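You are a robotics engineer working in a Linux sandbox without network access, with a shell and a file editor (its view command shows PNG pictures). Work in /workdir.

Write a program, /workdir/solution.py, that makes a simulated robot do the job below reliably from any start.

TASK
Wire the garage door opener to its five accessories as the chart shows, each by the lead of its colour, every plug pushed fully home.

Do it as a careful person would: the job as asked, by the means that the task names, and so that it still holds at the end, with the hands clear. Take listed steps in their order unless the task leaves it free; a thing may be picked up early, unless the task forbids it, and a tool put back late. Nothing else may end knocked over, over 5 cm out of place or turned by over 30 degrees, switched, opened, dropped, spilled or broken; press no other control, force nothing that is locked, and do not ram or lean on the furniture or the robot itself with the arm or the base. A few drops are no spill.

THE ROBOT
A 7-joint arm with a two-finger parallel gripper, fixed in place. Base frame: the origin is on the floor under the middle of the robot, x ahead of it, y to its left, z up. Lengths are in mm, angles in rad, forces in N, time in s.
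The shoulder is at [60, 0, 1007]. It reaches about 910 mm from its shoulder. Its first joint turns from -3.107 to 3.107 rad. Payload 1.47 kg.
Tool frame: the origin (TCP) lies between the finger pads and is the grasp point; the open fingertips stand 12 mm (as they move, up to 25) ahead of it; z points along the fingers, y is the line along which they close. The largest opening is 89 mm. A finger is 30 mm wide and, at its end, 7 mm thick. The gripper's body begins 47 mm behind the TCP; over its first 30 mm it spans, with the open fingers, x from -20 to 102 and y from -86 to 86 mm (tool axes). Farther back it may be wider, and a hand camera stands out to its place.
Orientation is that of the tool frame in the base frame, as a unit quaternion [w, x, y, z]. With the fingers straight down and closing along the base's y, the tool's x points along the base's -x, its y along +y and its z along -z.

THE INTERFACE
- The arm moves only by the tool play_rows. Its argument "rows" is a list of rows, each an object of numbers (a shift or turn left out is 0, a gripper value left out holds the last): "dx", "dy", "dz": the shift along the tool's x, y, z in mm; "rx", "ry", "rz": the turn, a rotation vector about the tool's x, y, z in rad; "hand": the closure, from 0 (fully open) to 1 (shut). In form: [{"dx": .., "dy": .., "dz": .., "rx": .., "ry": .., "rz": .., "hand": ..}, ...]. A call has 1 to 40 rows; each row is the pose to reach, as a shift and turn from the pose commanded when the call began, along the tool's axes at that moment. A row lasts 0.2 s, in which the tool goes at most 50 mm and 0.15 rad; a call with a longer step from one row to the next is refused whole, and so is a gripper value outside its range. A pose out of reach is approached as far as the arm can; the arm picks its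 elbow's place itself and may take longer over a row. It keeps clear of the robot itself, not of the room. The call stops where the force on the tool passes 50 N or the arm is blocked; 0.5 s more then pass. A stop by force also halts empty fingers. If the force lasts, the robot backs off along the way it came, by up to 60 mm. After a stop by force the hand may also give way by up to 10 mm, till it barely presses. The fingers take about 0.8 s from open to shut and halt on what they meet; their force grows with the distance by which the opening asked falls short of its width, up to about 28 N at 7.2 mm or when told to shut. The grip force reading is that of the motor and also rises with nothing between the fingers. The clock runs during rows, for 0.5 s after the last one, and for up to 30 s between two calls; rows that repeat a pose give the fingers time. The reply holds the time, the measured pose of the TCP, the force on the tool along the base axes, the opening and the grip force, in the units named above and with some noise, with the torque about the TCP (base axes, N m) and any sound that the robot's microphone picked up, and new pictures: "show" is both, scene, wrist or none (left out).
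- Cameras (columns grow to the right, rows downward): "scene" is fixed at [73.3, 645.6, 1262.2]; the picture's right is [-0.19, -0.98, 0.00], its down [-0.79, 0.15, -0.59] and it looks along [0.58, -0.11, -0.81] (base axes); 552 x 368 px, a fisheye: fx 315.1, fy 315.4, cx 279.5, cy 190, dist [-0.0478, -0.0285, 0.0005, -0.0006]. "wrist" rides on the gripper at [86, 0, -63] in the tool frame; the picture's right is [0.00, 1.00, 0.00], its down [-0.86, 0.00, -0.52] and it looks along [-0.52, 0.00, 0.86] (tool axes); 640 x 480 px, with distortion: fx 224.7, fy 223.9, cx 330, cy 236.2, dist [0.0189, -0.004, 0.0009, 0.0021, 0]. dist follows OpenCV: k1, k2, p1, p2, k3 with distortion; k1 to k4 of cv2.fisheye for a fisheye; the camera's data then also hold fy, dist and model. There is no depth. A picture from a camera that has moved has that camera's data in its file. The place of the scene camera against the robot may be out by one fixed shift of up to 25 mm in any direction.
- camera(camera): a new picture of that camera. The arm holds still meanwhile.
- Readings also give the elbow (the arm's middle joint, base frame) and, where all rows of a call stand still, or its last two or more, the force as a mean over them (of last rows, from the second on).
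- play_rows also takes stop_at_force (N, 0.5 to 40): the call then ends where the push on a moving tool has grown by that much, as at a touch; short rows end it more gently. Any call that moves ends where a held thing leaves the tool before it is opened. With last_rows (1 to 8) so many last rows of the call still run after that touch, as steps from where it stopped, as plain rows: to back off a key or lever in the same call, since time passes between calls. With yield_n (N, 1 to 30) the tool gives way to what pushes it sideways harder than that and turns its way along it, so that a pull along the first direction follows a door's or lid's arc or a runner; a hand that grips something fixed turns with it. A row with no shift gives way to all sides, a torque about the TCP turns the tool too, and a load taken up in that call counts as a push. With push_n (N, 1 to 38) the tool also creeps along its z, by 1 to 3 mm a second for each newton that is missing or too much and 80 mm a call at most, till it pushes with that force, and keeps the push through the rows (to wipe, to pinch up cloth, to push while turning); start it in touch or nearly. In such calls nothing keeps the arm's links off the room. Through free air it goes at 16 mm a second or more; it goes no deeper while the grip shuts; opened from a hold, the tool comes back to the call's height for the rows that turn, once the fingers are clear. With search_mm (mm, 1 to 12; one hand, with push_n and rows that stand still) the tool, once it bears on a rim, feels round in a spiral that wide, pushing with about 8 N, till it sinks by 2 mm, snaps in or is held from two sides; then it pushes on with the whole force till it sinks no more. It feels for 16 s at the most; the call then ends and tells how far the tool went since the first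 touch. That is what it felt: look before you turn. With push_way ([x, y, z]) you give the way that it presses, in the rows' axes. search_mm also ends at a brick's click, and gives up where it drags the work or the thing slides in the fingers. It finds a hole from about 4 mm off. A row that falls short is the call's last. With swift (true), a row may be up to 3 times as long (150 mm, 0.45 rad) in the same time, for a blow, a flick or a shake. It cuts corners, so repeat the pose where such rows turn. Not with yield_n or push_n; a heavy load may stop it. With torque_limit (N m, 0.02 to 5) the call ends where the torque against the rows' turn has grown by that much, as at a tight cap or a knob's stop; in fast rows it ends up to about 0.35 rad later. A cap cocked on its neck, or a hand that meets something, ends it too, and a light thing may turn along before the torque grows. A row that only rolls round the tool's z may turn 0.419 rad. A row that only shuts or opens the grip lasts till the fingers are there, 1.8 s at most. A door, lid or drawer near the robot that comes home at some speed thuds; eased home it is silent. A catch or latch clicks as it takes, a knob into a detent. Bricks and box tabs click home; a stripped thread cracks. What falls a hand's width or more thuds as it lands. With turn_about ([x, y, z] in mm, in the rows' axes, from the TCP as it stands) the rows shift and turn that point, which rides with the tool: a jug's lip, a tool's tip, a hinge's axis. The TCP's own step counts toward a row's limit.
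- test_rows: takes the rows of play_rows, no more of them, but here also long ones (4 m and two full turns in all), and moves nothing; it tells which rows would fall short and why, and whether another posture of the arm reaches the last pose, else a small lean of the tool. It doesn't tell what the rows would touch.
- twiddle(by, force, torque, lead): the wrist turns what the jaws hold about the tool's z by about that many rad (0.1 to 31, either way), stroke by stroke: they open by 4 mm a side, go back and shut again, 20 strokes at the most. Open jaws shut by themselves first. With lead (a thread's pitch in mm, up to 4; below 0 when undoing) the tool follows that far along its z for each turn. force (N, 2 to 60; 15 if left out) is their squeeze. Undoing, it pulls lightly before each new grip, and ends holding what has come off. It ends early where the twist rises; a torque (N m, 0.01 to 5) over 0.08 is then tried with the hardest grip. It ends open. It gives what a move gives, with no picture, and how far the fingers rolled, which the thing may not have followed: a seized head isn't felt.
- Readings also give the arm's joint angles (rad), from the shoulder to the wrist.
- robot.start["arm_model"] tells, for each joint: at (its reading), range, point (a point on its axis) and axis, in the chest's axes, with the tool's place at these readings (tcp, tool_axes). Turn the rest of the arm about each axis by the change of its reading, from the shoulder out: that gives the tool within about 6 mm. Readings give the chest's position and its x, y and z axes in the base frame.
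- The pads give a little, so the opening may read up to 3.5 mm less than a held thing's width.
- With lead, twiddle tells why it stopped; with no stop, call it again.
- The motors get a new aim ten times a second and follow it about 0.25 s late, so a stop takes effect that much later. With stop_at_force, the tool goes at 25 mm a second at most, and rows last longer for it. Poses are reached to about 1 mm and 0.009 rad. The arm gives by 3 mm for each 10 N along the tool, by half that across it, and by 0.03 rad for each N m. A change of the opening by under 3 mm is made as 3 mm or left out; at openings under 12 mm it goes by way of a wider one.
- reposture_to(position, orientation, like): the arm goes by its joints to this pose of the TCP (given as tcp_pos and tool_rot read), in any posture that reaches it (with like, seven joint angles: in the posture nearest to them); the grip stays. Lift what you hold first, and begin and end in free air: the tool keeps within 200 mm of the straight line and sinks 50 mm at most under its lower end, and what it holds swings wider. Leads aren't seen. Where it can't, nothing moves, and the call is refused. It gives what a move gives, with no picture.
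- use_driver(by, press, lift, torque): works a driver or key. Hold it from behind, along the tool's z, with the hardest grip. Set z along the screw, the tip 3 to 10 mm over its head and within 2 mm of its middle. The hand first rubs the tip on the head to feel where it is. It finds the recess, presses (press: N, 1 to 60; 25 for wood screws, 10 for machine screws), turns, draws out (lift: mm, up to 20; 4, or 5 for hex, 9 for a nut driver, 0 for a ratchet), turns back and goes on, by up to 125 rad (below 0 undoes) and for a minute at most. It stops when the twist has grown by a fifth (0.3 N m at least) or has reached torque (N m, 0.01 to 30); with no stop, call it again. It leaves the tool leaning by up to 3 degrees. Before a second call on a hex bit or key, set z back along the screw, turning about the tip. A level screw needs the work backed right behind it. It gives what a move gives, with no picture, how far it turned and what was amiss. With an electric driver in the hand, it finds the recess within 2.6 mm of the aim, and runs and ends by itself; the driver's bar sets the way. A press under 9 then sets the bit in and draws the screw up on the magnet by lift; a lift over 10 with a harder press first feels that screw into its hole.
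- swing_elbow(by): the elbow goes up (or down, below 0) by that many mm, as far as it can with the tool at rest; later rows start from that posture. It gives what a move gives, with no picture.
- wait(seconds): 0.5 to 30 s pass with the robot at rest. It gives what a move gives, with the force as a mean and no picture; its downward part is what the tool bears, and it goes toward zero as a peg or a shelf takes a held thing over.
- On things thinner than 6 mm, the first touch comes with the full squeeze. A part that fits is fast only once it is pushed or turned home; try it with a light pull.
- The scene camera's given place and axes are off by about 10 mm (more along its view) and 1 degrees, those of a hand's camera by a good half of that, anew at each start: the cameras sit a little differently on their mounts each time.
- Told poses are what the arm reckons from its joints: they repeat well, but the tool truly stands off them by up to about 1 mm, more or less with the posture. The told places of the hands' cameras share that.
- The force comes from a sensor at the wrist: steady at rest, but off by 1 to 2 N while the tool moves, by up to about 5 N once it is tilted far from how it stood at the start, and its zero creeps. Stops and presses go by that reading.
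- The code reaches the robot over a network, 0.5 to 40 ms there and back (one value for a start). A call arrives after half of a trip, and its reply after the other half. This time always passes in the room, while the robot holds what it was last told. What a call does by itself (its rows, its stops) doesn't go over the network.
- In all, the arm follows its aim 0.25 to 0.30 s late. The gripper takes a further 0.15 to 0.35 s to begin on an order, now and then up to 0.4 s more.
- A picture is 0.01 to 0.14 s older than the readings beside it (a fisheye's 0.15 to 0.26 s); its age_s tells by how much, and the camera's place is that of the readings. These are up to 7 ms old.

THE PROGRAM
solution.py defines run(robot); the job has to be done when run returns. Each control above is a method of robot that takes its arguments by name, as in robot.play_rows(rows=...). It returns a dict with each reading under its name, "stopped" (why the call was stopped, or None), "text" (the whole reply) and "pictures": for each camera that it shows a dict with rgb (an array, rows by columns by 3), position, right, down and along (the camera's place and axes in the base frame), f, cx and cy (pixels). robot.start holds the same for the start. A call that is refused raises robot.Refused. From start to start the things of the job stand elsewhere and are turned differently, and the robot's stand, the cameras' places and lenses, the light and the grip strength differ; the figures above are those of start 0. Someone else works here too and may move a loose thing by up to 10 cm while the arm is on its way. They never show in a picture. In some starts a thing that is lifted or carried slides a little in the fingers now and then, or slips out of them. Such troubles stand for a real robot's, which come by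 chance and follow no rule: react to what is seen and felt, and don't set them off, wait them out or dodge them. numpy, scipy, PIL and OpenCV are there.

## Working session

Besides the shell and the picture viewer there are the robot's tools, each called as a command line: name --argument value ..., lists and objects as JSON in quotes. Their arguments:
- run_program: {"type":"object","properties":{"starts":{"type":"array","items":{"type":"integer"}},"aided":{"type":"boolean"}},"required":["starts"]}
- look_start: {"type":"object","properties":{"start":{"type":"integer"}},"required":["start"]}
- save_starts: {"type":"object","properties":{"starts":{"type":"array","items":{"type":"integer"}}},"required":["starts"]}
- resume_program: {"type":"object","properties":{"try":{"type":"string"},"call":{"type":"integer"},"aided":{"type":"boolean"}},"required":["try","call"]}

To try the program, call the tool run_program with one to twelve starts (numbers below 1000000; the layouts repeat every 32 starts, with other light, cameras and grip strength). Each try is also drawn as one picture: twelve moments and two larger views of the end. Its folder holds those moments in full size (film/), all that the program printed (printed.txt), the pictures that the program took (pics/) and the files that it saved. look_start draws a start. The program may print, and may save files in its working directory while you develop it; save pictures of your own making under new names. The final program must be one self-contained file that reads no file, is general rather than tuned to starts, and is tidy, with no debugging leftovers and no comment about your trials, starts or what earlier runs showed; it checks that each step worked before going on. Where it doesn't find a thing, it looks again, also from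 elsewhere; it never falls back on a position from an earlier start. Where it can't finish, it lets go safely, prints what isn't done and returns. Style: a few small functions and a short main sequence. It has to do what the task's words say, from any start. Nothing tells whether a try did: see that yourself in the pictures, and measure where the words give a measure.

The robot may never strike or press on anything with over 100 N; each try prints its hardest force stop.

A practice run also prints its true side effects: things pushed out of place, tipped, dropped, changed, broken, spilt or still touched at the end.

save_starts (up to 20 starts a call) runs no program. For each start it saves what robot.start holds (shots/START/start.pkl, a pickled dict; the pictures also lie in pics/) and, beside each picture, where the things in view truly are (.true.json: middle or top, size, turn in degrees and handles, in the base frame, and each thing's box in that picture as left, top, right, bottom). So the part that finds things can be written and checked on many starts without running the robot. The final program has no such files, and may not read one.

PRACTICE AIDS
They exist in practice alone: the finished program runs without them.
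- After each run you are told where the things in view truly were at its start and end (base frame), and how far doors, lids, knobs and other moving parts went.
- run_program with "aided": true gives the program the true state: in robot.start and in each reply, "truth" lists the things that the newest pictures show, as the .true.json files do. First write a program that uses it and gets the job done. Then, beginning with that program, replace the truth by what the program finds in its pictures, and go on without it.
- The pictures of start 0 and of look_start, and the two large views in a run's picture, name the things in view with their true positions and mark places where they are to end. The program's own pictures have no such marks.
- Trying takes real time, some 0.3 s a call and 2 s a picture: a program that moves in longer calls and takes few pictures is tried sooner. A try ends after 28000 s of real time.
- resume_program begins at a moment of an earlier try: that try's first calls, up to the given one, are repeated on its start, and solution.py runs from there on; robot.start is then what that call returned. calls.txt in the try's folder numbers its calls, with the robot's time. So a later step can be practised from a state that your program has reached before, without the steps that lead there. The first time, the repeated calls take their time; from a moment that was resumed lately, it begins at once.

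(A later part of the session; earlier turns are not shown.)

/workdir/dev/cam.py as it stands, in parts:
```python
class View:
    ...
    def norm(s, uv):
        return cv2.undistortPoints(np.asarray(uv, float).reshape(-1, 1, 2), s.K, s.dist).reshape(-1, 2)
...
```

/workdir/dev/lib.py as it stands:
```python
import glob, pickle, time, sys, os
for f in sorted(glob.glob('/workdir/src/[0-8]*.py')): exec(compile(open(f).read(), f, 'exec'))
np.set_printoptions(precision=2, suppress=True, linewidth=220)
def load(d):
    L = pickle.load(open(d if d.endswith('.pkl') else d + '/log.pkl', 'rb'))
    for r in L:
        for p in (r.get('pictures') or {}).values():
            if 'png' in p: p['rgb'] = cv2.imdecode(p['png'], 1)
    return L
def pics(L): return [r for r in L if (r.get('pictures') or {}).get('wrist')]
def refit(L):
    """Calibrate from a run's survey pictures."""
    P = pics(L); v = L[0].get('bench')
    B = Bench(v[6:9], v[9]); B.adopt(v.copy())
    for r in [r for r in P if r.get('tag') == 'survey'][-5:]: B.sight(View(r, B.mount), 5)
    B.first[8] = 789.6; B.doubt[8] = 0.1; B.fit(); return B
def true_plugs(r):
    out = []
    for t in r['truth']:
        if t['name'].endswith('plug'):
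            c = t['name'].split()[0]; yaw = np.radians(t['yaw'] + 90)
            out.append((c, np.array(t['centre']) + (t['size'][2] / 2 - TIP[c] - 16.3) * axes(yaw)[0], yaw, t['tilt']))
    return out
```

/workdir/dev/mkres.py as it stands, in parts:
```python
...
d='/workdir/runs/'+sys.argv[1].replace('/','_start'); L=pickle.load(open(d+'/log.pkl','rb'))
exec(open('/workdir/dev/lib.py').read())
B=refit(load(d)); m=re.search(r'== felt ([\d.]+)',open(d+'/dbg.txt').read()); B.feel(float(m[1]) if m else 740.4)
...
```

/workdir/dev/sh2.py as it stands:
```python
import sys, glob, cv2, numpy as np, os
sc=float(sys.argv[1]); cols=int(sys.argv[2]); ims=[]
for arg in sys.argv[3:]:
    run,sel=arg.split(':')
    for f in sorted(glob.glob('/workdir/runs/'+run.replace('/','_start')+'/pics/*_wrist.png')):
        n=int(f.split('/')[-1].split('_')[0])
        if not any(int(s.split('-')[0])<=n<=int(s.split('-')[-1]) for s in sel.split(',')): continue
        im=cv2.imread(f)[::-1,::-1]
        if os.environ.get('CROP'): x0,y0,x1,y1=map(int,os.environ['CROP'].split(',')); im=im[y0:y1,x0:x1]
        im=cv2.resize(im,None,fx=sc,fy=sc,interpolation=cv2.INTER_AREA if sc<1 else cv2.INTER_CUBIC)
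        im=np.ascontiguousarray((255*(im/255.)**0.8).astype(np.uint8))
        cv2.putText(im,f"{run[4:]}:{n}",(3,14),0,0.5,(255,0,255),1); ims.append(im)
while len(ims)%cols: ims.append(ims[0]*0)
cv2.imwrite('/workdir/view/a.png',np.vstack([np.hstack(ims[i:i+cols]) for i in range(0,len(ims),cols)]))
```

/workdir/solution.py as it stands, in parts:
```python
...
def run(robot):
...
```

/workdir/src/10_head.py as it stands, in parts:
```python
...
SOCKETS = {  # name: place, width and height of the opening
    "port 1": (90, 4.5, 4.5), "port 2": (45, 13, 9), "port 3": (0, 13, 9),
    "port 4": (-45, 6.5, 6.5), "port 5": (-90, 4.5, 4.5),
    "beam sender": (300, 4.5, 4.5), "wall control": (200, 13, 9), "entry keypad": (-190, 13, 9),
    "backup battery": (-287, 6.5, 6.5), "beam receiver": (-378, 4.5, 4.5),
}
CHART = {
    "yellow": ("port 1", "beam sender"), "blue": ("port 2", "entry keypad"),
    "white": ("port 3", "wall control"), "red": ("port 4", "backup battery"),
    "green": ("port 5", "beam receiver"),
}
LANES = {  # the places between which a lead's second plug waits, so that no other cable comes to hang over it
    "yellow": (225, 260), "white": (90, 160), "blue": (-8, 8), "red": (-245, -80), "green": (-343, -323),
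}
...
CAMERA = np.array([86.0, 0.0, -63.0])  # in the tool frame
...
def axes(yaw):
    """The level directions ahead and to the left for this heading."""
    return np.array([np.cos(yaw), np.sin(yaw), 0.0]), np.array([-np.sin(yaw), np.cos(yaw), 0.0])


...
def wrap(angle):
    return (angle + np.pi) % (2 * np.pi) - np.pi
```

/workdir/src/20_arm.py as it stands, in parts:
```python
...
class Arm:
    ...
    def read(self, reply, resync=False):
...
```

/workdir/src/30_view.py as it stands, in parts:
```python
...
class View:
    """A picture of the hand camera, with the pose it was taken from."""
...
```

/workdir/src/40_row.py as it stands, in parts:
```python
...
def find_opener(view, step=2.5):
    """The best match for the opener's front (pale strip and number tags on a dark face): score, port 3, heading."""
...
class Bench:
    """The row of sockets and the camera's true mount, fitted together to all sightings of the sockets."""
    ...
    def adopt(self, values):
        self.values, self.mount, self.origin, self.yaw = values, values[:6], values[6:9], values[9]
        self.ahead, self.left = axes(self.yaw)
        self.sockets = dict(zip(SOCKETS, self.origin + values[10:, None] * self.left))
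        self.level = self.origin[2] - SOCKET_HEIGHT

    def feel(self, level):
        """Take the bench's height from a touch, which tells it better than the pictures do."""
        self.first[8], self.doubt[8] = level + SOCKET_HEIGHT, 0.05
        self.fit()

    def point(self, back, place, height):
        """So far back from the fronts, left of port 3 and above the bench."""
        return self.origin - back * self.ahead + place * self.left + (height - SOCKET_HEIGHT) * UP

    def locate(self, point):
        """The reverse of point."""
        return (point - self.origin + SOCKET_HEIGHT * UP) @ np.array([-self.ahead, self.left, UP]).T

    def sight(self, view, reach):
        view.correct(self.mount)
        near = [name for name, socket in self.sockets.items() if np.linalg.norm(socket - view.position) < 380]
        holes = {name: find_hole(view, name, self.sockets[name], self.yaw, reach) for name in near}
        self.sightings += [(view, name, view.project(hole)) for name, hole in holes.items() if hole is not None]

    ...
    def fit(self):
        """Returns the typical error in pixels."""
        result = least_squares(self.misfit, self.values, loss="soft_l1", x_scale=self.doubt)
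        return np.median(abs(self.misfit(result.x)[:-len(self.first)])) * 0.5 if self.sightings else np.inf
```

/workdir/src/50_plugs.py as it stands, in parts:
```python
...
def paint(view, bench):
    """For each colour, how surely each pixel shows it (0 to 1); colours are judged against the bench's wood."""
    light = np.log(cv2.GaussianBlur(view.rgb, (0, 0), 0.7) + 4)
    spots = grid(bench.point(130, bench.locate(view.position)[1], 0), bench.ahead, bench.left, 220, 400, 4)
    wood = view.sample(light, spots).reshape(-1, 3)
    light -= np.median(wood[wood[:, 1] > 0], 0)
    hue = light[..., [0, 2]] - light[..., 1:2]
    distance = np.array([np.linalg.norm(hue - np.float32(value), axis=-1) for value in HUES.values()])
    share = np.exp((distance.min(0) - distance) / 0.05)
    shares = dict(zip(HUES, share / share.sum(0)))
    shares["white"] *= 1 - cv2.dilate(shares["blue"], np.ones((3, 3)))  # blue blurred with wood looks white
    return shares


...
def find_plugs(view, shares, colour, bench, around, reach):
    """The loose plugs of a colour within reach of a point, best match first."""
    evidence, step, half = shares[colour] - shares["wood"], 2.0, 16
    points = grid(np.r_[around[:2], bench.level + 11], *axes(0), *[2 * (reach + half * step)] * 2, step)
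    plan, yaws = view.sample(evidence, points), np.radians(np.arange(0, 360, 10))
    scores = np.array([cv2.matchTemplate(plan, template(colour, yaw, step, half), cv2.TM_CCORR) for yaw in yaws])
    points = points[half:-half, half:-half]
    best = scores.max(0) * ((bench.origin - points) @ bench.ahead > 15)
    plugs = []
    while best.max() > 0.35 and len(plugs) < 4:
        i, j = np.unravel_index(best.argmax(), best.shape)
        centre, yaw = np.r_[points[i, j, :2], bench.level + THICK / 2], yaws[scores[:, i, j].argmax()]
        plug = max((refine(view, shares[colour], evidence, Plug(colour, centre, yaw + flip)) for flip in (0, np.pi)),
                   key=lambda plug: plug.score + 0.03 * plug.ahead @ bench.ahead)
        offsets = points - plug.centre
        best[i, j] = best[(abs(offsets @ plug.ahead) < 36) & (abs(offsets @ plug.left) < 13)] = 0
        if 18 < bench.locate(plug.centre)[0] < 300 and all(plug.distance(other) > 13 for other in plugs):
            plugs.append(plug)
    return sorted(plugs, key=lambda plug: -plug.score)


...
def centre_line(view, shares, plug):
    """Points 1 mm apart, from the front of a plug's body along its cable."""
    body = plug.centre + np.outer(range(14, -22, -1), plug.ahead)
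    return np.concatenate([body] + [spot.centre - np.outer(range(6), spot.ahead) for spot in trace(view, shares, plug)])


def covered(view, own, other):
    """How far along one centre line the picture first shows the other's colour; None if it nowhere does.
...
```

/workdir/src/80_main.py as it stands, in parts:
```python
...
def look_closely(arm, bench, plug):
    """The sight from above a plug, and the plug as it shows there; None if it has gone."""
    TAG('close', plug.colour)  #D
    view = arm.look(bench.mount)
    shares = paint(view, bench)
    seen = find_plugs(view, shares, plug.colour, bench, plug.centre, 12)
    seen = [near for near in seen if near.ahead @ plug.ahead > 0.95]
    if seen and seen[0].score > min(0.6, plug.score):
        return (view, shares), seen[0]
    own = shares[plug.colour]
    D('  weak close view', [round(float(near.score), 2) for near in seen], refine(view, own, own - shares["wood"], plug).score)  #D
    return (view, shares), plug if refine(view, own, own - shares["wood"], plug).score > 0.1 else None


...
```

```bash
cd /workdir && cat > dev/lib2.py <<'E'
exec(open('/workdir/dev/lib.py').read())
import json
_REF = None
def load_final(run):
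    """Replies rebuilt from the pictures of a final-build run."""
    out = {}
    T = np.column_stack([[0, 1, 0], [-0.8562, 0, -0.5167], [-0.5167, 0, 0.8562]])
    for f in sorted(glob.glob('/workdir/runs/' + run.replace('/', '_start') + '/pics/*_wrist.png')):
        j = json.load(open(f[:-3] + 'json')); j['rgb'] = cv2.imread(f)[..., ::-1]
        tool = Rotation.from_matrix(np.column_stack([j['right'], j['down'], j['along']]) @ T.T)
        out[int(f.split('/')[-1].split('_')[0])] = dict(pictures=dict(wrist=j), tcp_pos=np.array(j['position']) - tool.apply(CAMERA), tool_rot=np.roll(tool.as_quat(), 1))
    return out
def bench_final(P):
    K = sorted(P)
    for i, k in enumerate(K):
        s, port, yaw = find_opener(View(P[k], np.zeros(6)))
        if s > 0.68: break
    B = Bench(port, yaw); V = [View(P[k], np.zeros(6)) for k in K[i + 1:i + 6]]
    for v in V: B.sight(v, 16); B.fit()
    B.sightings = []
    for v in V: B.sight(v, 3)
    e = B.fit(); B.feel(740.4); print('bench', e, B.origin, np.degrees(B.yaw)); return B
E
grep -n "ahead > 15\|18 < bench" src/*.py
cat > dev/t7.py <<'E'
exec(open('/workdir/dev/lib2.py').read())
import inspect as _i
s=open('/workdir/src/50_plugs.py').read() if os.path.exists('/workdir/src/50_plugs.py') else open(glob.glob('/workdir/src/5*')[0]).read()
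exec(s.replace('ahead > 15','ahead > 0').replace('18 < bench','0 < bench'))
P=load_final('020/215'); B=bench_final(P)
for k in (342,382,384,386,388,392,398,434,436,438,440,442,444,446,448,482,484,486,488,490,492,769):
    v=View(P[k],B.mount); sh=paint(v,B)
    print(k, B.locate(v.tcp).round(), [(B.locate(p.centre)[:2].round().tolist(), round(np.degrees(wrap(p.yaw-B.yaw))), round(float(p.score),2)) for p in find_plugs(v,sh,'yellow',B,B.point(120,195,0),260)])
E
ls src; python3 dev/t7.py
```

```text
src/50_plugs.py:87:    best = scores.max(0) * ((bench.origin - points) @ bench.ahead > 15)
src/50_plugs.py:96:        if 18 < bench.locate(plug.centre)[0] < 300 and all(plug.distance(other) > 13 for other in plugs):
10_head.py
20_arm.py
30_view.py
40_row.py
45_survey.py
50_plugs.py
60_grasp.py
70_insert.py
80_main.py
bench 0.03720742724854631 [376.04 448.07 790.4 ] 44.993525757909396
342 [ 60. 100. 219.] [([34.0, 302.0], 52, 0.65), ([11.0, 309.0], 74, 0.63), ([91.0, 265.0], -2, 0.27), ([27.0, 266.0], -111, 0.17)]
382 [ 60. 195. 220.] [([11.0, 311.0], 81, 0.57), ([34.0, 304.0], 54, 0.57), ([24.0, 227.0], -88, 0.34), ([74.0, 182.0], 6, 0.28)]
384 [171. 195. 220.] [([35.0, 305.0], 55, 0.52), ([19.0, 209.0], 45, 0.46), ([7.0, 315.0], -3, 0.35), ([85.0, 264.0], -6, 0.2)]
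386 [125. 340. 220.] [([8.0, 313.0], 12, 0.84), ([36.0, 306.0], 52, 0.78), ([19.0, 209.0], -93, 0.41), ([117.0, 263.0], -167, 0.29)]
388 [100.  25. 220.] [([43.0, 290.0], -123, 0.77), ([8.0, 308.0], 65, 0.72), ([78.0, 262.0], -6, 0.24), ([105.0, 207.0], -25, 0.21)]
392 [201. 285. 219.] [([40.0, 307.0], 59, 0.63), ([9.0, 299.0], 6, 0.5), ([7.0, 316.0], 2, 0.47), ([116.0, 263.0], -170, 0.2)]
398 [ 60. 298. 128.] [([4.0, 309.0], 64, 0.66), ([12.0, 208.0], 63, 0.6), ([35.0, 304.0], 50, 0.47), ([42.0, 172.0], -141, 0.4)]
434 [ 60. 195. 219.] [([31.0, 312.0], -149, 0.52), ([135.0, 348.0], -171, 0.26), ([174.0, 300.0], -107, 0.12), ([139.0, 103.0], -55, -0.0)]
436 [170. 195. 219.] [([34.0, 312.0], -174, 0.73), ([139.0, 347.0], -173, 0.19), ([179.0, 301.0], -116, 0.18), ([142.0, 106.0], -57, -0.0)]
438 [ 60. 195. 220.] [([36.0, 310.0], -174, 0.66), ([142.0, 346.0], -166, 0.19), ([83.0, 272.0], -126, 0.16), ([139.0, 103.0], -55, -0.0)]
440 [170. 195. 219.] [([33.0, 313.0], -172, 0.72), ([178.0, 303.0], -115, 0.2), ([147.0, 342.0], -165, 0.12), ([143.0, 106.0], -57, -0.0)]
442 [ 60. 195. 219.] [([31.0, 311.0], -149, 0.53), ([132.0, 349.0], -171, 0.23), ([175.0, 304.0], -116, 0.06), ([139.0, 102.0], -55, -0.0)]
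444 [170. 195. 220.] [([31.0, 313.0], -172, 0.69), ([179.0, 300.0], -116, 0.2), ([149.0, 340.0], -161, 0.1), ([143.0, 107.0], -57, -0.0)]
446 [ 60. 195. 219.] [([33.0, 310.0], -170, 0.58), ([175.0, 298.0], -107, 0.16), ([147.0, 340.0], 41, 0.12), ([140.0, 105.0], -56, -0.0)]
448 [171. 195. 220.] [([34.0, 313.0], -173, 0.72), ([178.0, 303.0], -116, 0.19), ([96.0, 272.0], -145, 0.16), ([142.0, 104.0], -58, -0.0)]
482 [ 60. 195. 220.] [([36.0, 310.0], -173, 0.65), ([143.0, 345.0], -167, 0.16), ([155.0, 264.0], 167, 0.08), ([175.0, 303.0], -115, 0.05)]
484 [ 60. 195. 220.] [([31.0, 312.0], -153, 0.5), ([137.0, 348.0], -169, 0.2), ([155.0, 264.0], 167, 0.08), ([175.0, 305.0], -116, 0.05)]
486 [170. 194. 220.] [([31.0, 313.0], -172, 0.69), ([139.0, 347.0], -171, 0.23), ([178.0, 302.0], -116, 0.19), ([107.0, 261.0], 7, 0.11)]
488 [ 60. 194. 220.] [([35.0, 310.0], -171, 0.62), ([84.0, 271.0], -126, 0.17), ([146.0, 345.0], -167, 0.13), ([156.0, 264.0], 167, 0.09)]
490 [ 60. 194. 220.] [([31.0, 311.0], -149, 0.53), ([143.0, 346.0], -169, 0.18), ([175.0, 308.0], -121, 0.11), ([154.0, 263.0], 168, 0.1)]
492 [ 60. 194. 220.] [([31.0, 311.0], -150, 0.53), ([175.0, 309.0], -121, 0.11), ([149.0, 341.0], 45, 0.1), ([155.0, 263.0], 167, 0.09)]
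769 [ 46. 301. 169.] [([1.0, 302.0], -163, 0.48), ([30.0, 318.0], -149, 0.45), ([63.0, 349.0], -10, 0.32), ([110.0, 357.0], 171, 0.23)]
```

```bash
cd /workdir && CROP=130,140,400,340 python3 dev/sh2.py 1.7 3 020/215:382,398,408,434,436,521,525,533,769
```

```text
(no output)
```

View /workdir/view/a.png

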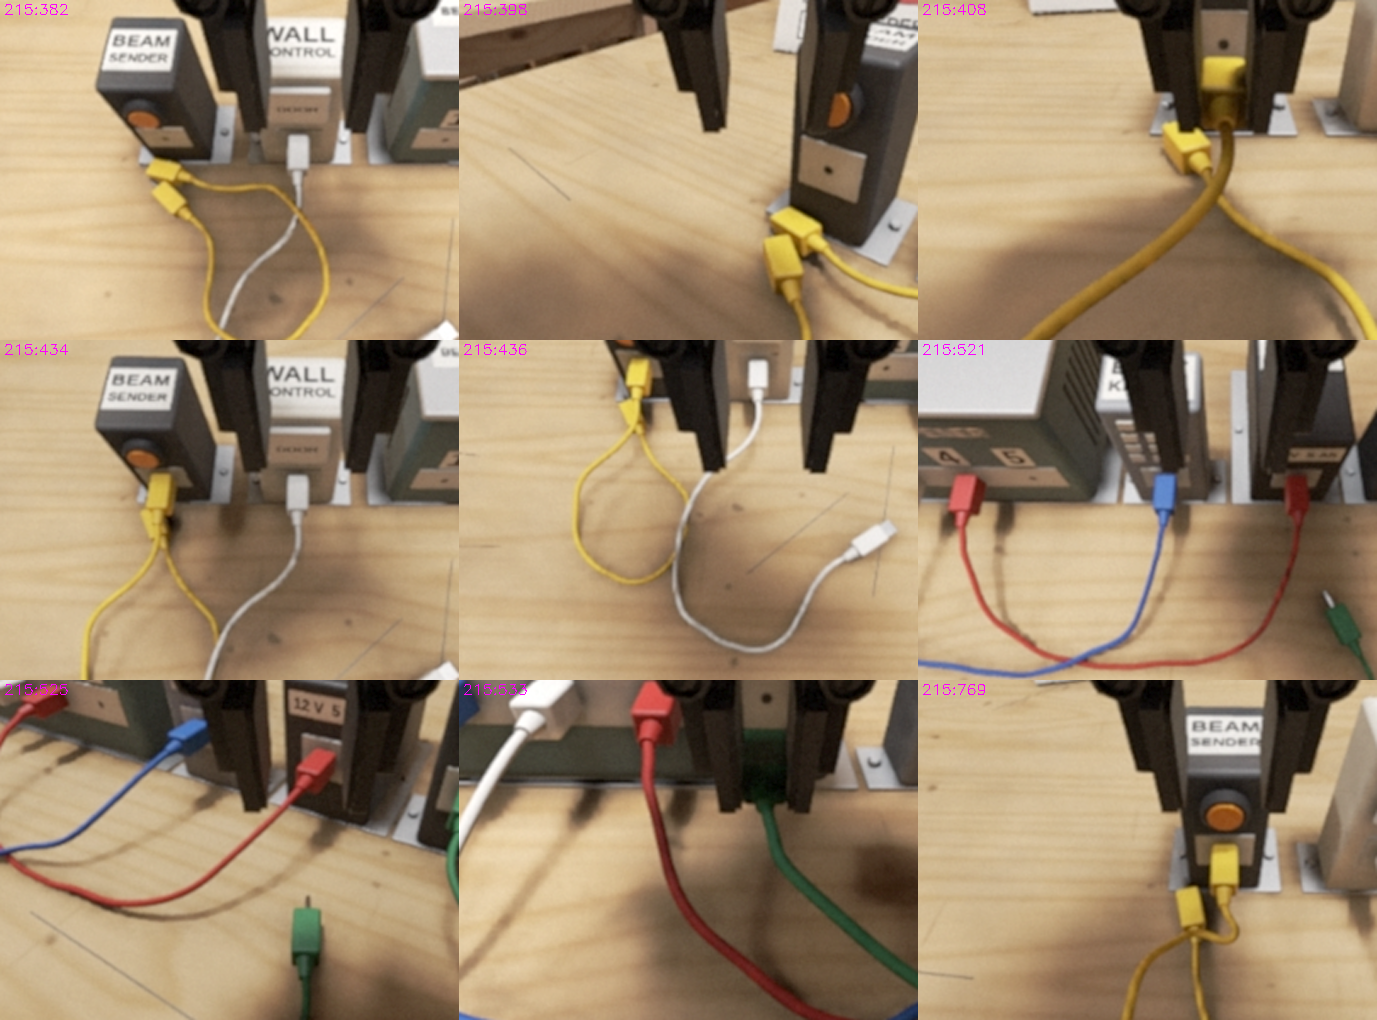

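```bash
cd /workdir && cat > dev/t8.py <<'E'
exec(open('/workdir/dev/lib.py').read())
for d in sorted(glob.glob('/workdir/runs/01[568]_*'), key=lambda d:int(d.split('start')[1])%32):
    L=load(d); v=L[0]['bench']; B=Bench(v[6:9],v[9]); B.adopt(v); B.feel(740.4) if 0 else None
    P=pics(L); out=[]
    # overlaps
    views=[r for r in P if r.get('tag','') not in ('survey','')][:0]
    first={}; worst={}
    for r in P:
        for c,p,yaw,t in true_plugs(r):
            b,pl,h=B.locate(p)
            if h<20:
                first.setdefault(c,[]); 
                if len(first[c])<2: first[c].append(b)
                if c not in worst or b<worst[c][0]: worst[c]=(b,pl,r.get('call',0),np.degrees(wrap(yaw-B.yaw)))
    n=int(d.split('start')[1])
    print(n%32,n,len(L),' '.join(f"{c}:{min(first[c]):.0f}->{w[0]:.0f}@{w[1]:.0f}/{w[3]:.0f}#{w[2]}" for c,w in worst.items() if w[0]<48 and w[0]<min(first[c])-8))
E
python3 dev/t8.py
```

```text
0 128 674 
1 161 608 
1 129 652 
2 130 451 
3 131 408 
4 132 460 
5 133 521 
6 134 494 
7 135 497 
8 136 519 
9 137 444 
10 138 667 
11 139 540 
12 140 493 
13 141 437 
14 142 451 
15 143 927 white:57->18@-9/30#367 red:47->29@-43/-91#484
15 175 588 white:57->19@-81/-55#238 red:47->26@-33/-15#311
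16 144 603 
17 145 624 blue:95->26@-25/-12#303
17 177 545 
18 146 467 
19 147 562 
19 179 492 
20 148 482 
21 149 449 
22 150 457 
23 151 575 yellow:54->10@310/73#382
24 152 431 
25 153 464 
26 154 528 
27 155 502 
28 156 567 
29 157 539 
30 158 434 
31 159 523 
```

```bash
cd /workdir && cat > dev/t9.py <<'E'
exec(open('/workdir/dev/lib.py').read())
for d in sorted(glob.glob('/workdir/runs/01[568]_*'), key=lambda d:int(d.split('start')[1])%32):
    L=load(d); v=L[0]['bench']; B=Bench(v[6:9],v[9]); B.adopt(v); B.level=740.4; B.origin=np.r_[B.origin[:2],790.4]
    P=[r for r in pics(L) if 'call' in r]; out=[]
    for colours in zip(LANES,list(LANES)[1:]):
        place=np.mean([SOCKETS[n][0] for c in colours for n in CHART[c]])
        r=next((r for r in P if abs(B.locate(np.array(r['tcp_pos']))[2]-220)<4 and abs(B.locate(np.array(r['tcp_pos']))[1]-place)<12 and abs(B.locate(np.array(r['tcp_pos']))[0]-120)<25),None)
        if r is None: out.append('?'); continue
        view=View(r,B.mount); sight=view,paint(view,B)
        seen=[find_plugs(*sight,c,B,B.point(150,place,0),260)[:2] for c in colours]
        leads=[sorted([p for p in ps if p.score>0.5],key=lambda p:side*p.centre@B.left) for ps,side in zip(seen,(1,-1))]
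        if min(map(len,leads))<2: out.append('few'); continue
        lines=[centre_line(*sight,l[0]) for l in leads]
        a,b=covered(view,*lines),covered(view,*lines[::-1])
        if a is not None or b is not None: out.append(f'{colours[0]} under at {a} / {colours[1]} under at {b}')
    n=int(d.split('start')[1]); print(n%32,n,' | '.join(out),flush=True)
E
timeout 550 python3 dev/t9.py
```

```text
Traceback (most recent call last):
  File "/workdir/dev/t9.py", line 7, in <module>
    r=next((r for r in P if abs(B.locate(np.array(r['tcp_pos']))[2]-220)<4 and abs(B.locate(np.array(r['tcp_pos']))[1]-place)<12 and abs(B.locate(np.array(r['tcp_pos']))[0]-120)<25),None)
  File "/workdir/dev/t9.py", line 7, in <genexpr>
    r=next((r for r in P if abs(B.locate(np.array(r['tcp_pos']))[2]-220)<4 and abs(B.locate(np.array(r['tcp_pos']))[1]-place)<12 and abs(B.locate(np.array(r['tcp_pos']))[0]-120)<25),None)
                                                  ~^^^^^^^^^^^
KeyError: 'tcp_pos'
```

```bash
cd /workdir && sed -i "s/if 'call' in r\]/if 'call' in r and 'tcp_pos' in r]/" dev/t9.py && timeout 570 python3 dev/t9.py
```

```text
0 128 white under at 103 / blue under at 193 | red under at 109 / green under at 158
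1 161 white under at 91 / blue under at 197 | red under at 92 / green under at 195
1 129 white under at 91 / blue under at 198 | red under at 92 / green under at 196
2 130 blue under at 92 / red under at None
3 131 blue under at None / red under at 99
4 132 
5 133 blue under at 97 / red under at 170
6 134 white under at 171 / blue under at 81
7 135 
8 136 few
9 137 
10 138 ? | ? | ? | ?
11 139 blue under at 192 / red under at 89
12 140 yellow under at 127 / white under at 150 | blue under at 104 / red under at None
13 141 yellow under at 77 / white under at None
14 142 yellow under at None / white under at 241
15 143 white under at 302 / blue under at None
15 175 
16 144 yellow under at 179 / white under at 112 | blue under at 102 / red under at 162
17 145 white under at 90 / blue under at None
17 177 white under at 89 / blue under at None
18 146 red under at 104 / green under at None
19 147 yellow under at 85 / white under at None | blue under at 226 / red under at None
19 179 yellow under at 85 / white under at None | blue under at 227 / red under at None
20 148 yellow under at 151 / white under at None | blue under at None / red under at 100
21 149 red under at 115 / green under at None
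22 150 white under at 85 / blue under at None
23 151 yellow under at None / white under at 66
24 152 
25 153 
26 154 yellow under at None / white under at 181 | red under at 67 / green under at 225
27 155 yellow under at 50 / white under at None | white under at None / blue under at 97
28 156 yellow under at 101 / white under at 157
29 157 few
30 158 white under at None / blue under at 133
31 159 yellow under at 86 / white under at 206 | blue under at 96 / red under at None
```

```bash
cd /workdir && cat > dev/t10.py <<'E'
exec(open('/workdir/dev/lib.py').read())
s=open('/workdir/src/50_plugs.py').read()
exec(s.replace('ahead > 15','ahead > 3').replace('18 < bench','6 < bench'))
import collections
C=collections.Counter()
for d in sorted(glob.glob('/workdir/runs/01[568]_*'))[int(sys.argv[1])::2]:
    L=load(d); v=L[0]['bench']; B=Bench(v[6:9],v[9]); B.adopt(v); B.level=740.4; B.origin=np.r_[B.origin[:2],790.4]
    for r in [r for r in pics(L) if 'call' in r and 'tcp_pos' in r and r.get('tag','').startswith('over')]:
        c=r['tag'].split()[-1]
        if c not in CHART: continue
        view=View(r,B.mount); sh=paint(view,B); b,pl,h=B.locate(view.tcp)
        F=find_plugs(view,sh,c,B,B.point(b+60,pl,0),260); T=[p for cc,p,y,t in true_plugs(r) if cc==c and p[2]<760]
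        C['n']+=1
        for i,p in enumerate(F):
            bb=B.locate(p.centre)
            if p.score>0.42 and not any(np.linalg.norm(p.centre-t)<12 for t in T):
                C[c,'near' if bb[0]<18 else 'far', 'rank' if i<len(T) else 'extra']+=1
                if i<len(T) or p.score>0.55: print(d[-12:],r['call'],c,bb[:2].round(),round(float(p.score),2),'rank',i,'of',len(T),[round(float(q.score),2) for q in F],flush=True)
print(C)
E
grep -n "TAG(" src/*.py | head -20; (timeout 560 python3 dev/t10.py 0 > /tmp/a0.txt 2>&1 & timeout 560 python3 dev/t10.py 1 > /tmp/a1.txt 2>&1; wait); cat /tmp/a0.txt /tmp/a1.txt | cut -c1-400 | tail -50
```

```text
src/60_grasp.py:102:    TAG('grip', plug.colour)  #D
src/60_grasp.py:123:        TAG('snag'); SHOW(arm)  #D
src/60_grasp.py:172:            TAG('tug', plug.colour)  #D
src/70_insert.py:97:    TAG('press'); SHOW(arm)  #D
src/70_insert.py:126:        TAG('level'); SHOW(arm)  #D
src/70_insert.py:133:    colour = COLOURS[name]; TAG('standoff', colour, name)  #D
src/80_main.py:15:    TAG('over feel')  #D
src/80_main.py:34:        TAG('over', colour)  #D
src/80_main.py:58:    TAG('close', plug.colour)  #D
src/80_main.py:104:    TAG('over hook', *colours)  #D
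src/80_main.py:134:            TAG('over unhook', expected.colour)  #D
src/80_main.py:167:    TAG('back', plug.colour)  #D
src/80_main.py:215:    TAG('final', name)  #D
src/80_main.py:234:        TAG('withdraw'); SHOW(arm); D('  withdraw', arm.width, bench.locate(arm.position))  #D
src/80_main.py:284:        TAG('survey')  #D
015_start143 348 white [111.   3.] 0.5 rank 0 of 1 [0.5, 0.28, 0.27, 0.16]
015_start143 352 white [107.  -6.] 0.48 rank 0 of 1 [0.48, 0.45, 0.29, 0.12]
015_start143 354 white [111.  -2.] 0.48 rank 0 of 1 [0.48, 0.43, 0.27, 0.12]
015_start143 358 white [112.   5.] 0.52 rank 0 of 1 [0.52, 0.23, 0.12, 0.11]
015_start143 371 white [ 19. -19.] 0.5 rank 0 of 1 [0.5, 0.5, 0.32, 0.23]
015_start143 373 white [ 14. -22.] 0.57 rank 0 of 1 [0.57, 0.51, 0.42, 0.13]
015_start143 375 white [112.   6.] 0.47 rank 0 of 1 [0.47, 0.26, 0.19, 0.13]
015_start143 379 white [111.  -7.] 0.54 rank 0 of 1 [0.54, 0.25, 0.14, 0.09]
015_start143 408 blue [ 8. 65.] 0.66 rank 1 of 1 [0.97, 0.66, 0.3, 0.19]
015_start143 486 white [ 33. -78.] 0.49 rank 0 of 1 [0.49, 0.23, 0.05, 0.0]
015_start143 494 white [ 76. 256.] 0.59 rank 0 of 1 [0.59, 0.42, 0.3, 0.11]
015_start143 498 white [ 33. -77.] 0.49 rank 0 of 1 [0.49, 0.39, 0.24, 0.14]
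016_start130 181 blue [ 7. 63.] 0.6 rank 1 of 1 [0.98, 0.6, 0.15, -0.0]
016_start149 213 blue [ 7. 64.] 0.64 rank 1 of 1 [0.91, 0.64, 0.41, 0.32]
018_start151 335 yellow [ 24. 215.] 0.45 rank 0 of 2 [0.45, 0.43, 0.43, 0.12]
018_start151 339 yellow [ 44. 292.] 0.77 rank 0 of 2 [0.77, 0.27, 0.27, 0.21]
018_start151 349 yellow [ 23. 216.] 0.44 rank 0 of 2 [0.44, 0.41, 0.4, 0.31]
018_start151 353 yellow [ 44. 292.] 0.78 rank 0 of 2 [0.78, 0.31, 0.23, 0.1]
018_start151 363 yellow [ 24. 215.] 0.43 rank 0 of 2 [0.43, 0.43, 0.42, 0.3]
018_start151 367 yellow [ 45. 291.] 0.8 rank 0 of 2 [0.8, 0.34, 0.19, 0.17]
018_start151 373 yellow [ 47. 201.] 0.49 rank 0 of 2 [0.49, 0.34, 0.28, 0.25]
018_start156 298 green [   6. -400.] 0.62 rank 1 of 1 [0.96, 0.62, 0.01, -0.03]
018_start156 484 green [   6. -400.] 0.62 rank 1 of 1 [0.98, 0.62, 0.01, -0.05]
018_start158 193 blue [ 8. 63.] 0.66 rank 1 of 1 [0.98, 0.66, 0.13, -0.0]
018_start177 89 green [   6. -399.] 0.61 rank 1 of 1 [0.93, 0.61, -0.0, -0.01]
018_start177 245 green [   7. -399.] 0.62 rank 1 of 1 [0.89, 0.62, -0.02, -0.04]
Counter({'n': 539, ('white', 'far', 'rank'): 16, ('white', 'far', 'extra'): 15, ('green', 'near', 'extra'): 11, ('red', 'far', 'extra'): 8, ('blue', 'near', 'extra'): 7, ('yellow', 'far', 'rank'): 7, ('white', 'near', 'rank'): 3, ('green', 'near', 'rank'): 2, ('red', 'near', 'extra'): 2, ('green', 'far', 'rank'): 1, ('white', 'near', 'extra'): 1, ('blue', 'far', 'extra'): 1, ('yellow', 'far', 'ext
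015_start139 135 green [   9. -398.] 0.59 rank 1 of 1 [0.93, 0.59, -0.01, -0.01]
015_start139 153 green [   8. -398.] 0.61 rank 1 of 1 [0.96, 0.61, -0.01, -0.01]
015_start139 284 green [   8. -398.] 0.6 rank 1 of 1 [0.93, 0.6, 0.09, -0.0]
015_start139 417 yellow [  9. 315.] 0.63 rank 1 of 1 [0.99, 0.63, 0.27, 0.25]
015_start139 490 green [   8. -398.] 0.61 rank 1 of 1 [0.97, 0.61, 0.05, -0.09]
016_start135 77 green [   6. -399.] 0.6 rank 1 of 1 [0.99, 0.6, -0.04, -0.06]
016_start135 211 blue [ 7. 63.] 0.66 rank 1 of 1 [0.96, 0.66, 0.16, -0.0]
016_start135 235 green [   7. -399.] 0.6 rank 0 of 1 [0.6, 0.33, 0.09, -0.01]
016_start135 442 green [   6. -399.] 0.63 rank 1 of 1 [0.97, 0.63, 0.07, 0.01]
016_start137 216 green [   8. -398.] 0.6 rank 0 of 1 [0.6, 0.23, 0.08, -0.04]
016_start148 68 green [   7. -402.] 0.63 rank 1 of 1 [0.95, 0.63, -0.0, -0.01]
016_start148 88 green [   7. -401.] 0.63 rank 1 of 1 [0.94, 0.63, 0.03, -0.0]
016_start148 240 green [   7. -400.] 0.64 rank 1 of 1 [0.98, 0.64, 0.04, -0.0]
016_start148 281 blue [ 6. 65.] 0.66 rank 1 of 1 [0.97, 0.66, 0.37, 0.14]
016_start148 431 green [   6. -400.] 0.64 rank 1 of 1 [0.96, 0.64, 0.15, 0.06]
016_start150 405 green [   8. -400.] 0.61 rank 1 of 1 [0.98, 0.61, 0.18, 0.09]
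018_start157 77 green [   9. -400.] 0.59 rank 1 of 1 [0.98, 0.59, -0.0, -0.03]
018_start157 313 red [  11. -305.] 0.62 rank 1 of 1 [0.99, 0.62, 0.2, 0.07]
018_start157 360 blue [ 8. 63.] 0.66 rank 1 of 1 [0.96, 0.66, 0.53, 0.28]
018_start157 487 green [  10. -400.] 0.6 rank 1 of 1 [0.97, 0.6, 0.02]
018_start175 298 blue [ 7. 65.] 0.67 rank 1 of 1 [0.86, 0.67, 0.27, 0.13]
018_start175 406 blue [ 8. 65.] 0.66 rank 1 of 1 [0.99, 0.66, 0.27, 0.15]
Counter({'n': 476, ('green', 'near', 'extra'): 14, ('red', 'far', 'extra'): 10, ('white', 'far', 'extra'): 7, ('blue', 'near', 'extra'): 5, ('blue', 'far', 'extra'): 4, ('green', 'near', 'rank'): 2, ('red', 'near', 'extra'): 2, ('yellow', 'near', 'extra'): 1})
```

```bash
cd /workdir && cat dev/check.py && python3 dev/check.py 'runs/01[568]*' 2>&1 | cut -c1-200 | tail -45; sed -n 1,75p src/70_insert.py | grep -n "#D"
```

```text
exec(open('/workdir/dev/lib.py').read())
# true gap of each plug in the last pictures that show it (aided runs)
for d in sorted(sum([glob.glob(a) for a in sys.argv[1:]], [])):
    L = pickle.load(open(d + '/log.pkl', 'rb')); v = L[0]['bench']; yaw = np.radians(round(np.degrees(v[9]) / 45) * 45); A, Lf = axes(yaw)
    last = {}
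    for r in L:
        if r.get('tag', '').startswith('final') and r.get('pictures') and r.get('truth'):
            name = r['tag'][6:]; c = COLOURS[name]; s = v[6:9] + SOCKETS[name][0] * Lf
            P = [t for t in r['truth'] if t['name'] == c + ' plug']
            if P:
                t = min(P, key=lambda t: np.linalg.norm(np.array(t['centre']) - s)); last[name] = np.array(t['centre']) @ A, np.array(t['centre'])[2], np.linalg.norm(np.array(t['centre']) - s)
            else: last[name] = (np.nan,) * 3
    m = np.median([x[0] for x in last.values()])
    print(d[-12:], 'z0 %.1f' % v[8], ' '.join('%s%.1f%s' % (COLOURS[n][0], last[n][0] - m, '' if abs(last[n][1] - 789.7) < 1.5 and last[n][2] < 30 else '!!') for n in SOCKETS))
015_start128 z0 788.3 y0.0 b-1.0 w0.0 r-2.0 g0.0 y0.0 w0.0 b-1.0 r-3.0 g0.0
015_start129 z0 792.1 y0.7 b0.0 w0.0 r-1.4 g0.7 y0.0 w0.0 b0.0 r-2.1 g0.0
015_start133 z0 789.9 y0.5 b-0.5 w0.5 r-3.5 g0.5 y0.5 w-0.5 b-0.5 r-1.5 g0.5
015_start134 z0 790.5 y0.4 b-0.4 w0.4 r-1.8 g0.4 y0.4 w-0.4 b-0.4 r-1.8 g0.4
015_start138 z0 784.5 y0.7 b0.0 w0.0 r-1.4 g0.0 y0.0 w0.0 b0.0 r-2.1 g0.7
015_start139 z0 788.2 y1.0 b0.0 w0.0 r-1.0 g0.0 y1.0 w1.0 b0.0 r-1.0 g1.0
015_start140 z0 790.7 y0.0 b0.0 w0.0 r-2.1 g0.7 y0.7 w0.0 b0.0 r-1.4 g0.7
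015_start142 z0 790.8 y0.0 b0.0 w-0.7 r-2.1 g0.0 y0.0 w-0.7 b0.0 r-2.1 g0.0
015_start143 z0 788.2 y0.7 b0.0 w0.0 r-5.7!! g0.7 y1.4 w0.0 b0.0 r-1.4 g0.7
015_start144 z0 791.4 y0.7 b0.0 w0.0 r-1.4 g0.7 y0.0 w0.0 b0.0 r-1.4 g0.7
015_start145 z0 792.1 y-6.0 b0.0 w0.0 r-1.0 g1.0 y0.0 w0.0 b0.0 r-2.0 g1.0
015_start154 z0 789.3 y0.0 b0.0 w0.0 r-1.4 g0.7 y0.0 w0.0 b0.0 r-2.1 g0.0
016_start130 z0 791.0 y0.0 b0.0 w0.0 r-2.1 g0.0 y0.7 w0.0 b0.0 r-2.1 g0.7
016_start131 z0 790.2 y1.0 b0.0 w0.0 r-1.0 g1.0 y1.0 w0.0 b0.0 r-2.0 g1.0
016_start132 z0 789.6 y0.0 b-0.7 w0.0 r-2.1 g0.0 y0.0 w0.0 b-0.7 r-1.4 g0.7
016_start135 z0 787.8 y1.0 b0.0 w0.0 r-1.0 g1.0 y1.0 w0.0 b0.0 r-1.0 g1.0
016_start136 z0 791.8 y0.5 b-0.5 w-0.5 r-1.5 g0.5 y0.5 w0.5 b-0.5 r-2.5 g0.5
016_start137 z0 787.2 y0.7 b-0.7 w0.0 r-2.1 g0.7 y0.0 w-1.4 b0.0 r-1.4 g0.7
016_start141 z0 790.5 y0.5 b-0.5 w0.5 r-1.5 g0.5 y0.5 w-0.5 b-0.5 r-1.5 g0.5
016_start146 z0 790.2 y0.0 b0.0 w0.0 r-2.1 g0.7 y0.7 w0.0 b0.0 r-1.4 g0.7
016_start147 z0 789.7 y0.0 b0.0 w-0.7 r-7.8!! g0.7 y0.0 w-0.7 b0.0 r-2.1 g0.0
016_start148 z0 788.7 y1.0 b0.0 w0.0 r-1.0 g1.0 y1.0 w0.0 b0.0 r-1.0 g1.0
016_start149 z0 787.9 y0.0 b0.0 w0.0 r-2.1 g0.7 y0.7 w-0.7 b0.0 r-2.1 g0.0
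016_start150 z0 789.9 y0.7 b0.7 w0.0 r-2.1 g0.0 y0.7 w0.0 b-0.7 r-2.1 g0.7
018_start151 z0 791.4 y0.0 b0.0 w0.0 r-2.1 g0.0 y-0.7 w0.0 b0.0 r-2.1 g0.7
018_start152 z0 788.0 y0.7 b0.0 w0.0 r-2.1 g0.0 y0.7 w0.0 b0.0 r-2.1 g0.7
018_start153 z0 789.8 y0.0 b0.0 w-0.7 r-2.1 g0.7 y-0.0 w0.0 b0.0 r-2.1 g0.7
018_start155 z0 790.5 y1.0 b0.0 w0.0 r-2.0 g1.0 y1.0 w0.0 b0.0 r-1.0 g1.0
018_start156 z0 789.1 y1.0 b0.0 w0.0 r-1.0 g1.0 y1.0 w0.0 b0.0 r-1.0 g1.0
018_start157 z0 786.4 y1.0 b0.0 w0.0 r-2.0 g1.0 y1.0 w0.0 b-1.0 r-2.0 g1.0
018_start158 z0 788.8 y0.0 b0.0 w-0.7 r-2.1 g0.7 y0.7 w-0.7 b0.0 r-2.1 g0.7
018_start159 z0 790.4 y0.7 b0.0 w0.0 r-1.4 g0.7 y0.0 w0.0 b0.0 r-2.8 g0.0
018_start161 z0 789.4 y-0.7 b0.0 w0.0 r-1.4 g0.7 y0.0 w0.0 b0.0 r-2.8 g0.7
018_start175 z0 788.2 y0.0 b0.0 w-0.7 r-2.1 g0.7 y0.0 w-0.7 b0.0 r-2.1 g0.7
018_start177 z0 790.0 y1.0 b0.0 w0.0 r-1.0 g1.0 y1.0 w0.0 b0.0 r-1.0 g1.0
018_start179 z0 789.9 y0.0 b0.0 w0.0 r-2.1 g0.0 y0.0 w-0.7 b-0.7 r-2.1 g0.7
40:        prof = []  #D
47:            prof.append(f'{self.gap:.1f}:{self.push[0]:.0f},{self.push[1]:.0f},{self.push[2]:.0f}')  #D
48:        D('  push', ' '.join(prof), 'SNAP' if self.snapped else 'no snap')  #D
60:        D('  searched', self.gap, self.push, self.frame @ (self.arm.position + self.arm.rotation @ self.held - self.socket))  #D
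70:        D('  caught', left, right)  #D
```

```bash
cd /workdir && for s in 018_start159 018_start161 015_start133 018_start155; do echo "== $s"; grep -n -A9 "red.*\(battery\|port 4\)" runs/$s/dbg.txt | grep -i "battery\|port 4\|push\|finish\|true\|inspect" | cut -c1-260 | head -14; done; sed -n 76,160p src/70_insert.py | grep "#D"
```

```text
== 018_start159
54:== red backup battery call 153 [(array([ 106., -171.]), -38, 0.96), (array([  77., -129.]), -36, 0.89)]
59-  hole [-0.   -0.3  -0.22] w 15.30 F [-0.18  0.05  0.24] ('true', array([-0. ,  0.5, -0.7]), 0, 90)
61-  push 8.1:4,-2,-0 7.0:7,-2,-1 6.3:9,-1,-0 5.2:13,-1,-1 no snap
62-  push  no snap
68:== red backup battery call 185 [(array([  72., -141.]), 39, 0.92)]
74-  hole [0.   0.47 0.33] w 15.30 F [-0.39  0.39  0.08] ('true', array([-1. , -0.3, -0.2]), 0, 90)
76-  push 9.8:2,1,-1 8.7:5,1,-0 6.3:5,1,0 no snap
77-  push  no snap
105:== red port 4 call 282 [(array([  71., -141.]), 39, 0.94)]
110-  hole [ 0.   -0.19 -0.02] w 15.30 F [0.11 0.2  0.09] ('true', array([ 0.1,  0.3, -1. ]), 1, 90)
112-  push 7.3:3,-1,-2 6.1:6,-1,-2 5.2:8,-0,-1 3.0:9,-0,-1 no snap
113-  push  no snap
== 018_start161
83:== red backup battery call 235 [(array([  80., -225.]), 19, 0.99), (array([ 100., -176.]), 21, 0.98)]
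88-  hole [ 0.    0.23 -0.14] w 14.80 F [ 0.11  0.2  -0.57] ('true', array([-0.7,  0.6,  0.2]), 0, 90)
90-  push 7.7:6,0,-4 6.6:8,-0,-4 6.1:10,0,-3 6.2:10,0,-2 5.5:12,-0,-2 no snap
91-  push  no snap
97:== red backup battery call 268 [(array([  98., -176.]), 33, 0.99)]
103-  hole [-0.    0.06  0.09] w 14.80 F [ 0.07  0.12 -0.61] ('true', array([-1. ,  0.6,  0.8]), 0, 90)
105-  push 10.4:2,1,1 9.3:5,2,-0 6.3:5,1,-0 no snap
106-  push  no snap
142:== red port 4 call 384 [(array([  98., -176.]), 33, 0.99)]
147-  hole [-0.   -0.05  0.  ] w 15.10 F [ 0.2   0.21 -0.55] ('true', array([0.1, 1. , 0.4]), 0, 90)
149-  push 8.0:4,1,-1 7.0:8,1,-3 6.9:7,0,-1 6.5:10,1,-2 5.8:14,1,-1 no snap
150-  push  no snap
== 015_start133
60:== red backup battery call 173 [(array([  92., -143.]), -15, 0.73), (array([ 71., -99.]), -6, 0.96)]
65-  hole [-0.    0.32 -0.5 ] w 15.20 F [-0.48 -0.05  0.04] ('true', array([ 0.3, -0.1, -0.2]), 0, 90)
67-  push 8.7:5,1,-2 7.2:8,1,-1 6.6:12,0,-2 no snap
74:== red backup battery call 208 [(array([  64., -101.]), 50, 0.95)]
80-  hole [-0.    0.24 -0.43] w 14.80 F [-0.21 -0.2   0.15] ('true', array([-1.1,  0.5, -0.3]), 0, 90)
82-  push 10.2:2,1,-1 8.1:8,4,-3 5.7:6,1,-1 no snap
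116:== red port 4 call 316 [(array([  64., -102.]), 50, 0.98)]
121-  hole [-0.    0.24 -0.48] w 15.20 F [-0.41 -0.19  0.1 ] ('true', array([ 0.8, -0.3, -0.1]), 1, 90)
123-  push 7.9:5,3,-2 6.9:7,2,-2 6.1:10,1,-1 5.1:13,1,-2 no snap
== 018_start155
37:== red backup battery call 120 [(array([  73., -179.]), -30, 0.97), (array([  49., -133.]), -28, 0.99)]
42-  hole [-0.   -0.05 -0.08] w 15.20 F [-0.36 -0.37 -0.5 ] ('true', array([ 0.3, -0.7, -0.3]), -1, 90)
44-  push 8.1:4,-1,-1 6.8:7,-1,-2 6.4:10,-1,-1 5.3:13,-1,-3 no snap
45-  push  no snap
52:== red backup battery call 155 [(array([  46., -145.]), 31, 0.99)]
58-  hole [-0.    0.19 -0.22] w 14.70 F [-0.65 -0.45 -0.54] ('true', array([-0.8, -0.6, -1.1]), 0, 90)
60-  push 10.2:3,-0,-1 9.2:5,1,-2 6.4:5,0,-1 no snap
61-  push  no snap
89:== red port 4 call 253 [(array([  47., -145.]), 33, 1.0)]
94-  hole [ 0.   -0.03 -0.12] w 14.70 F [-0.64 -0.48 -0.29] ('true', array([ 0.3,  0.2, -1.2]), 0, 93)
96-  push 7.4:3,0,2 6.1:6,0,-1 5.0:9,0,-2 3.1:9,-0,-1 no snap
97-  push  no snap
            D('  more', self.gap, self.push)  #D
        D('  eased', self.gap, self.push)  #D
        D('  press blocked')  #D
    TAG('press'); SHOW(arm)  #D
    D('  pressed', mating.gap)  #D
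    D('  rise', rise)  #D
        D('  levelled', np.degrees(pitch), arm.stopped)  #D
        TAG('level'); SHOW(arm)  #D
    colour = COLOURS[name]; TAG('standoff', colour, name)  #D
    D('  hole', None if hole is None else bench.locate(hole) - bench.locate(socket), 'w', arm.width, 'F', arm.force, TRUE(arm, held, colour))  #D
```

```bash
cd /workdir && sed -n 54,68p runs/018_start159/dbg.txt | cut -c1-220; sed -n 83,97p runs/018_start161/dbg.txt | cut -c1-220; sed -n 116,128p runs/015_start133/dbg.txt | cut -c1-220; cat > dev/t11.py <<'E'
exec(open('/workdir/dev/lib.py').read())
for d,name in (('018_start159','backup battery'),('018_start161','backup battery'),('015_start133','port 4'),('015_start128','backup battery'),('018_start155','backup battery')):
    L=pickle.load(open('/workdir/runs/'+d+'/log.pkl','rb')); v=L[0]['bench']; yaw=np.radians(round(np.degrees(v[9])/45)*45); A,Lf=axes(yaw); s=v[6:9]+SOCKETS[name][0]*Lf
    out=[]
    for r in L:
        if r.get('pictures') and r.get('truth'):
            for t in r['truth']:
                if t['name']=='red plug' and np.linalg.norm(np.array(t['centre'])-s)<25:
                    x=(tuple(t['centre']),t['yaw'],t['tilt'])
                    if not out or out[-1][1]!=x: out.append((r.get('call'),x))
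    print(d,out[:8])
print(t)
E
python3 dev/t11.py | cut -c1-600
```

```text
== red backup battery call 153 [(array([ 106., -171.]), -38, 0.96), (array([  77., -129.]), -36, 0.89)]
  way 0.26 0.00 [ 0.28  0.36  0.73  1.99  2.52 -0.79  1.26]
  clutter 0.00 entry 0.00 0.00 0.00 score 1.00
  touched 740.76 0.12
  width 14.80 27.80
  hole [-0.   -0.3  -0.22] w 15.30 F [-0.18  0.05  0.24] ('true', array([-0. ,  0.5, -0.7]), 0, 90)
  rise 1.85
  push 8.1:4,-2,-0 7.0:7,-2,-1 6.3:9,-1,-0 5.2:13,-1,-1 no snap
  push  no snap
  note 176 {'the tool went since the first touch': [2.4, 1.9, 0.9], 'heard': 'snap', 'stopped in row 3': 'it sank and bears again, or is held from two sides; the commanded pose is now the measured one'}
  searched 2.74 [ 0.06 -0.5   0.42] [-16.74   0.47   0.08]
  push  SNAP
  more 2.73 [ 3.15 -0.77 -0.88]
  eased 2.70 [ 0.56 -0.33 -1.59]
== red backup battery call 185 [(array([  72., -141.]), 39, 0.92)]
== red backup battery call 235 [(array([  80., -225.]), 19, 0.99), (array([ 100., -176.]), 21, 0.98)]
  way 0.26 -0.00 [ 0.53 -0.01  0.03  2.44  0.28  0.51  2.36]
  clutter 0.00 entry 0.00 0.00 0.00 score 1.00
  touched 740.56 1.15
  width 14.80 27.70
  hole [ 0.    0.23 -0.14] w 14.80 F [ 0.11  0.2  -0.57] ('true', array([-0.7,  0.6,  0.2]), 0, 90)
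  rise 0.85
  push 7.7:6,0,-4 6.6:8,-0,-4 6.1:10,0,-3 6.2:10,0,-2 5.5:12,-0,-2 no snap
  push  no snap
  note 259 {'the tool went since the first touch': [2.1, 3.1, 0.7], 'heard': 'snap', 'stopped in row 3': 'it sank and bears again, or is held from two sides; the commanded pose is now the measured one'}
  searched 2.03 [1.12 0.31 1.84] [-16.03  -0.32   0.34]
  push  SNAP
  more 2.02 [ 3.37  0.1  -0.01]
  eased 2.06 [-0.06  1.97  1.23]
== red backup battery call 268 [(array([  98., -176.]), 33, 0.99)]
== red port 4 call 316 [(array([  64., -102.]), 50, 0.98)]
  way 0.26 -0.00 [ 0.68  0.49 -0.66  1.79 -2.5  -0.85 -1.17]
  clutter 0.00 entry 0.00 0.00 0.00 score 1.00
  touched 740.70 0.05
  width 15.20 27.70
  hole [-0.    0.24 -0.48] w 15.20 F [-0.41 -0.19  0.1 ] ('true', array([ 0.8, -0.3, -0.1]), 1, 90)
  rise 1.60
  push 7.9:5,3,-2 6.9:7,2,-2 6.1:10,1,-1 5.1:13,1,-2 no snap
  note 337 {'the tool went since the first touch': [2.6, -0.6, 0.2], 'heard': 'snap', 'stopped in row 3': 'it sank and bears again, or is held from two sides; the commanded pose is now the measured one'}
  searched 2.85 [ 0.59 -0.36  0.62] [-16.85  -0.24   0.13]
  push  SNAP
  more 2.80 [ 2.72  0.13 -0.25]
  eased 2.85 [0.12 1.24 0.54]
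018_start159 [(185, ((534.0, 270.0, 790.0), -45.0, 90)), (311, ((534.0, 270.0, 790.0), -46.0, 90)), (502, ((534.0, 270.0, 790.0), -46.0, 91))]
018_start161 [(268, ((534.0, 270.0, 790.0), -45.0, 90)), (396, ((534.0, 270.0, 790.0), -46.0, 90)), (420, ((534.0, 270.0, 790.0), -46.0, 91)), (455, ((534.0, 270.0, 790.0), -47.0, 91))]
015_start133 [(346, ((568.0, 205.0, 790.0), -90.0, 90))]
015_start128 [(290, ((569.0, -37.0, 789.0), -90.0, 94)), (425, ((569.0, -37.0, 789.0), -90.0, 93)), (434, ((569.0, -37.0, 789.0), -91.0, 93)), (457, ((569.0, -37.0, 789.0), -91.0, 92)), (477, ((569.0, -36.0, 789.0), -92.0, 92))]
018_start155 [(155, ((570.0, -137.0, 790.0), -90.0, 91)), (267, ((570.0, -137.0, 790.0), -90.0, 90))]
{'name': 'wiring chart', 'centre': [855.0, 490.0, 873.0], 'size': [420.0, 193.0, 265.0], 'yaw': -81.0, 'tilt': 0, 'foot_top_z': [740.0, 1005.0]}
```

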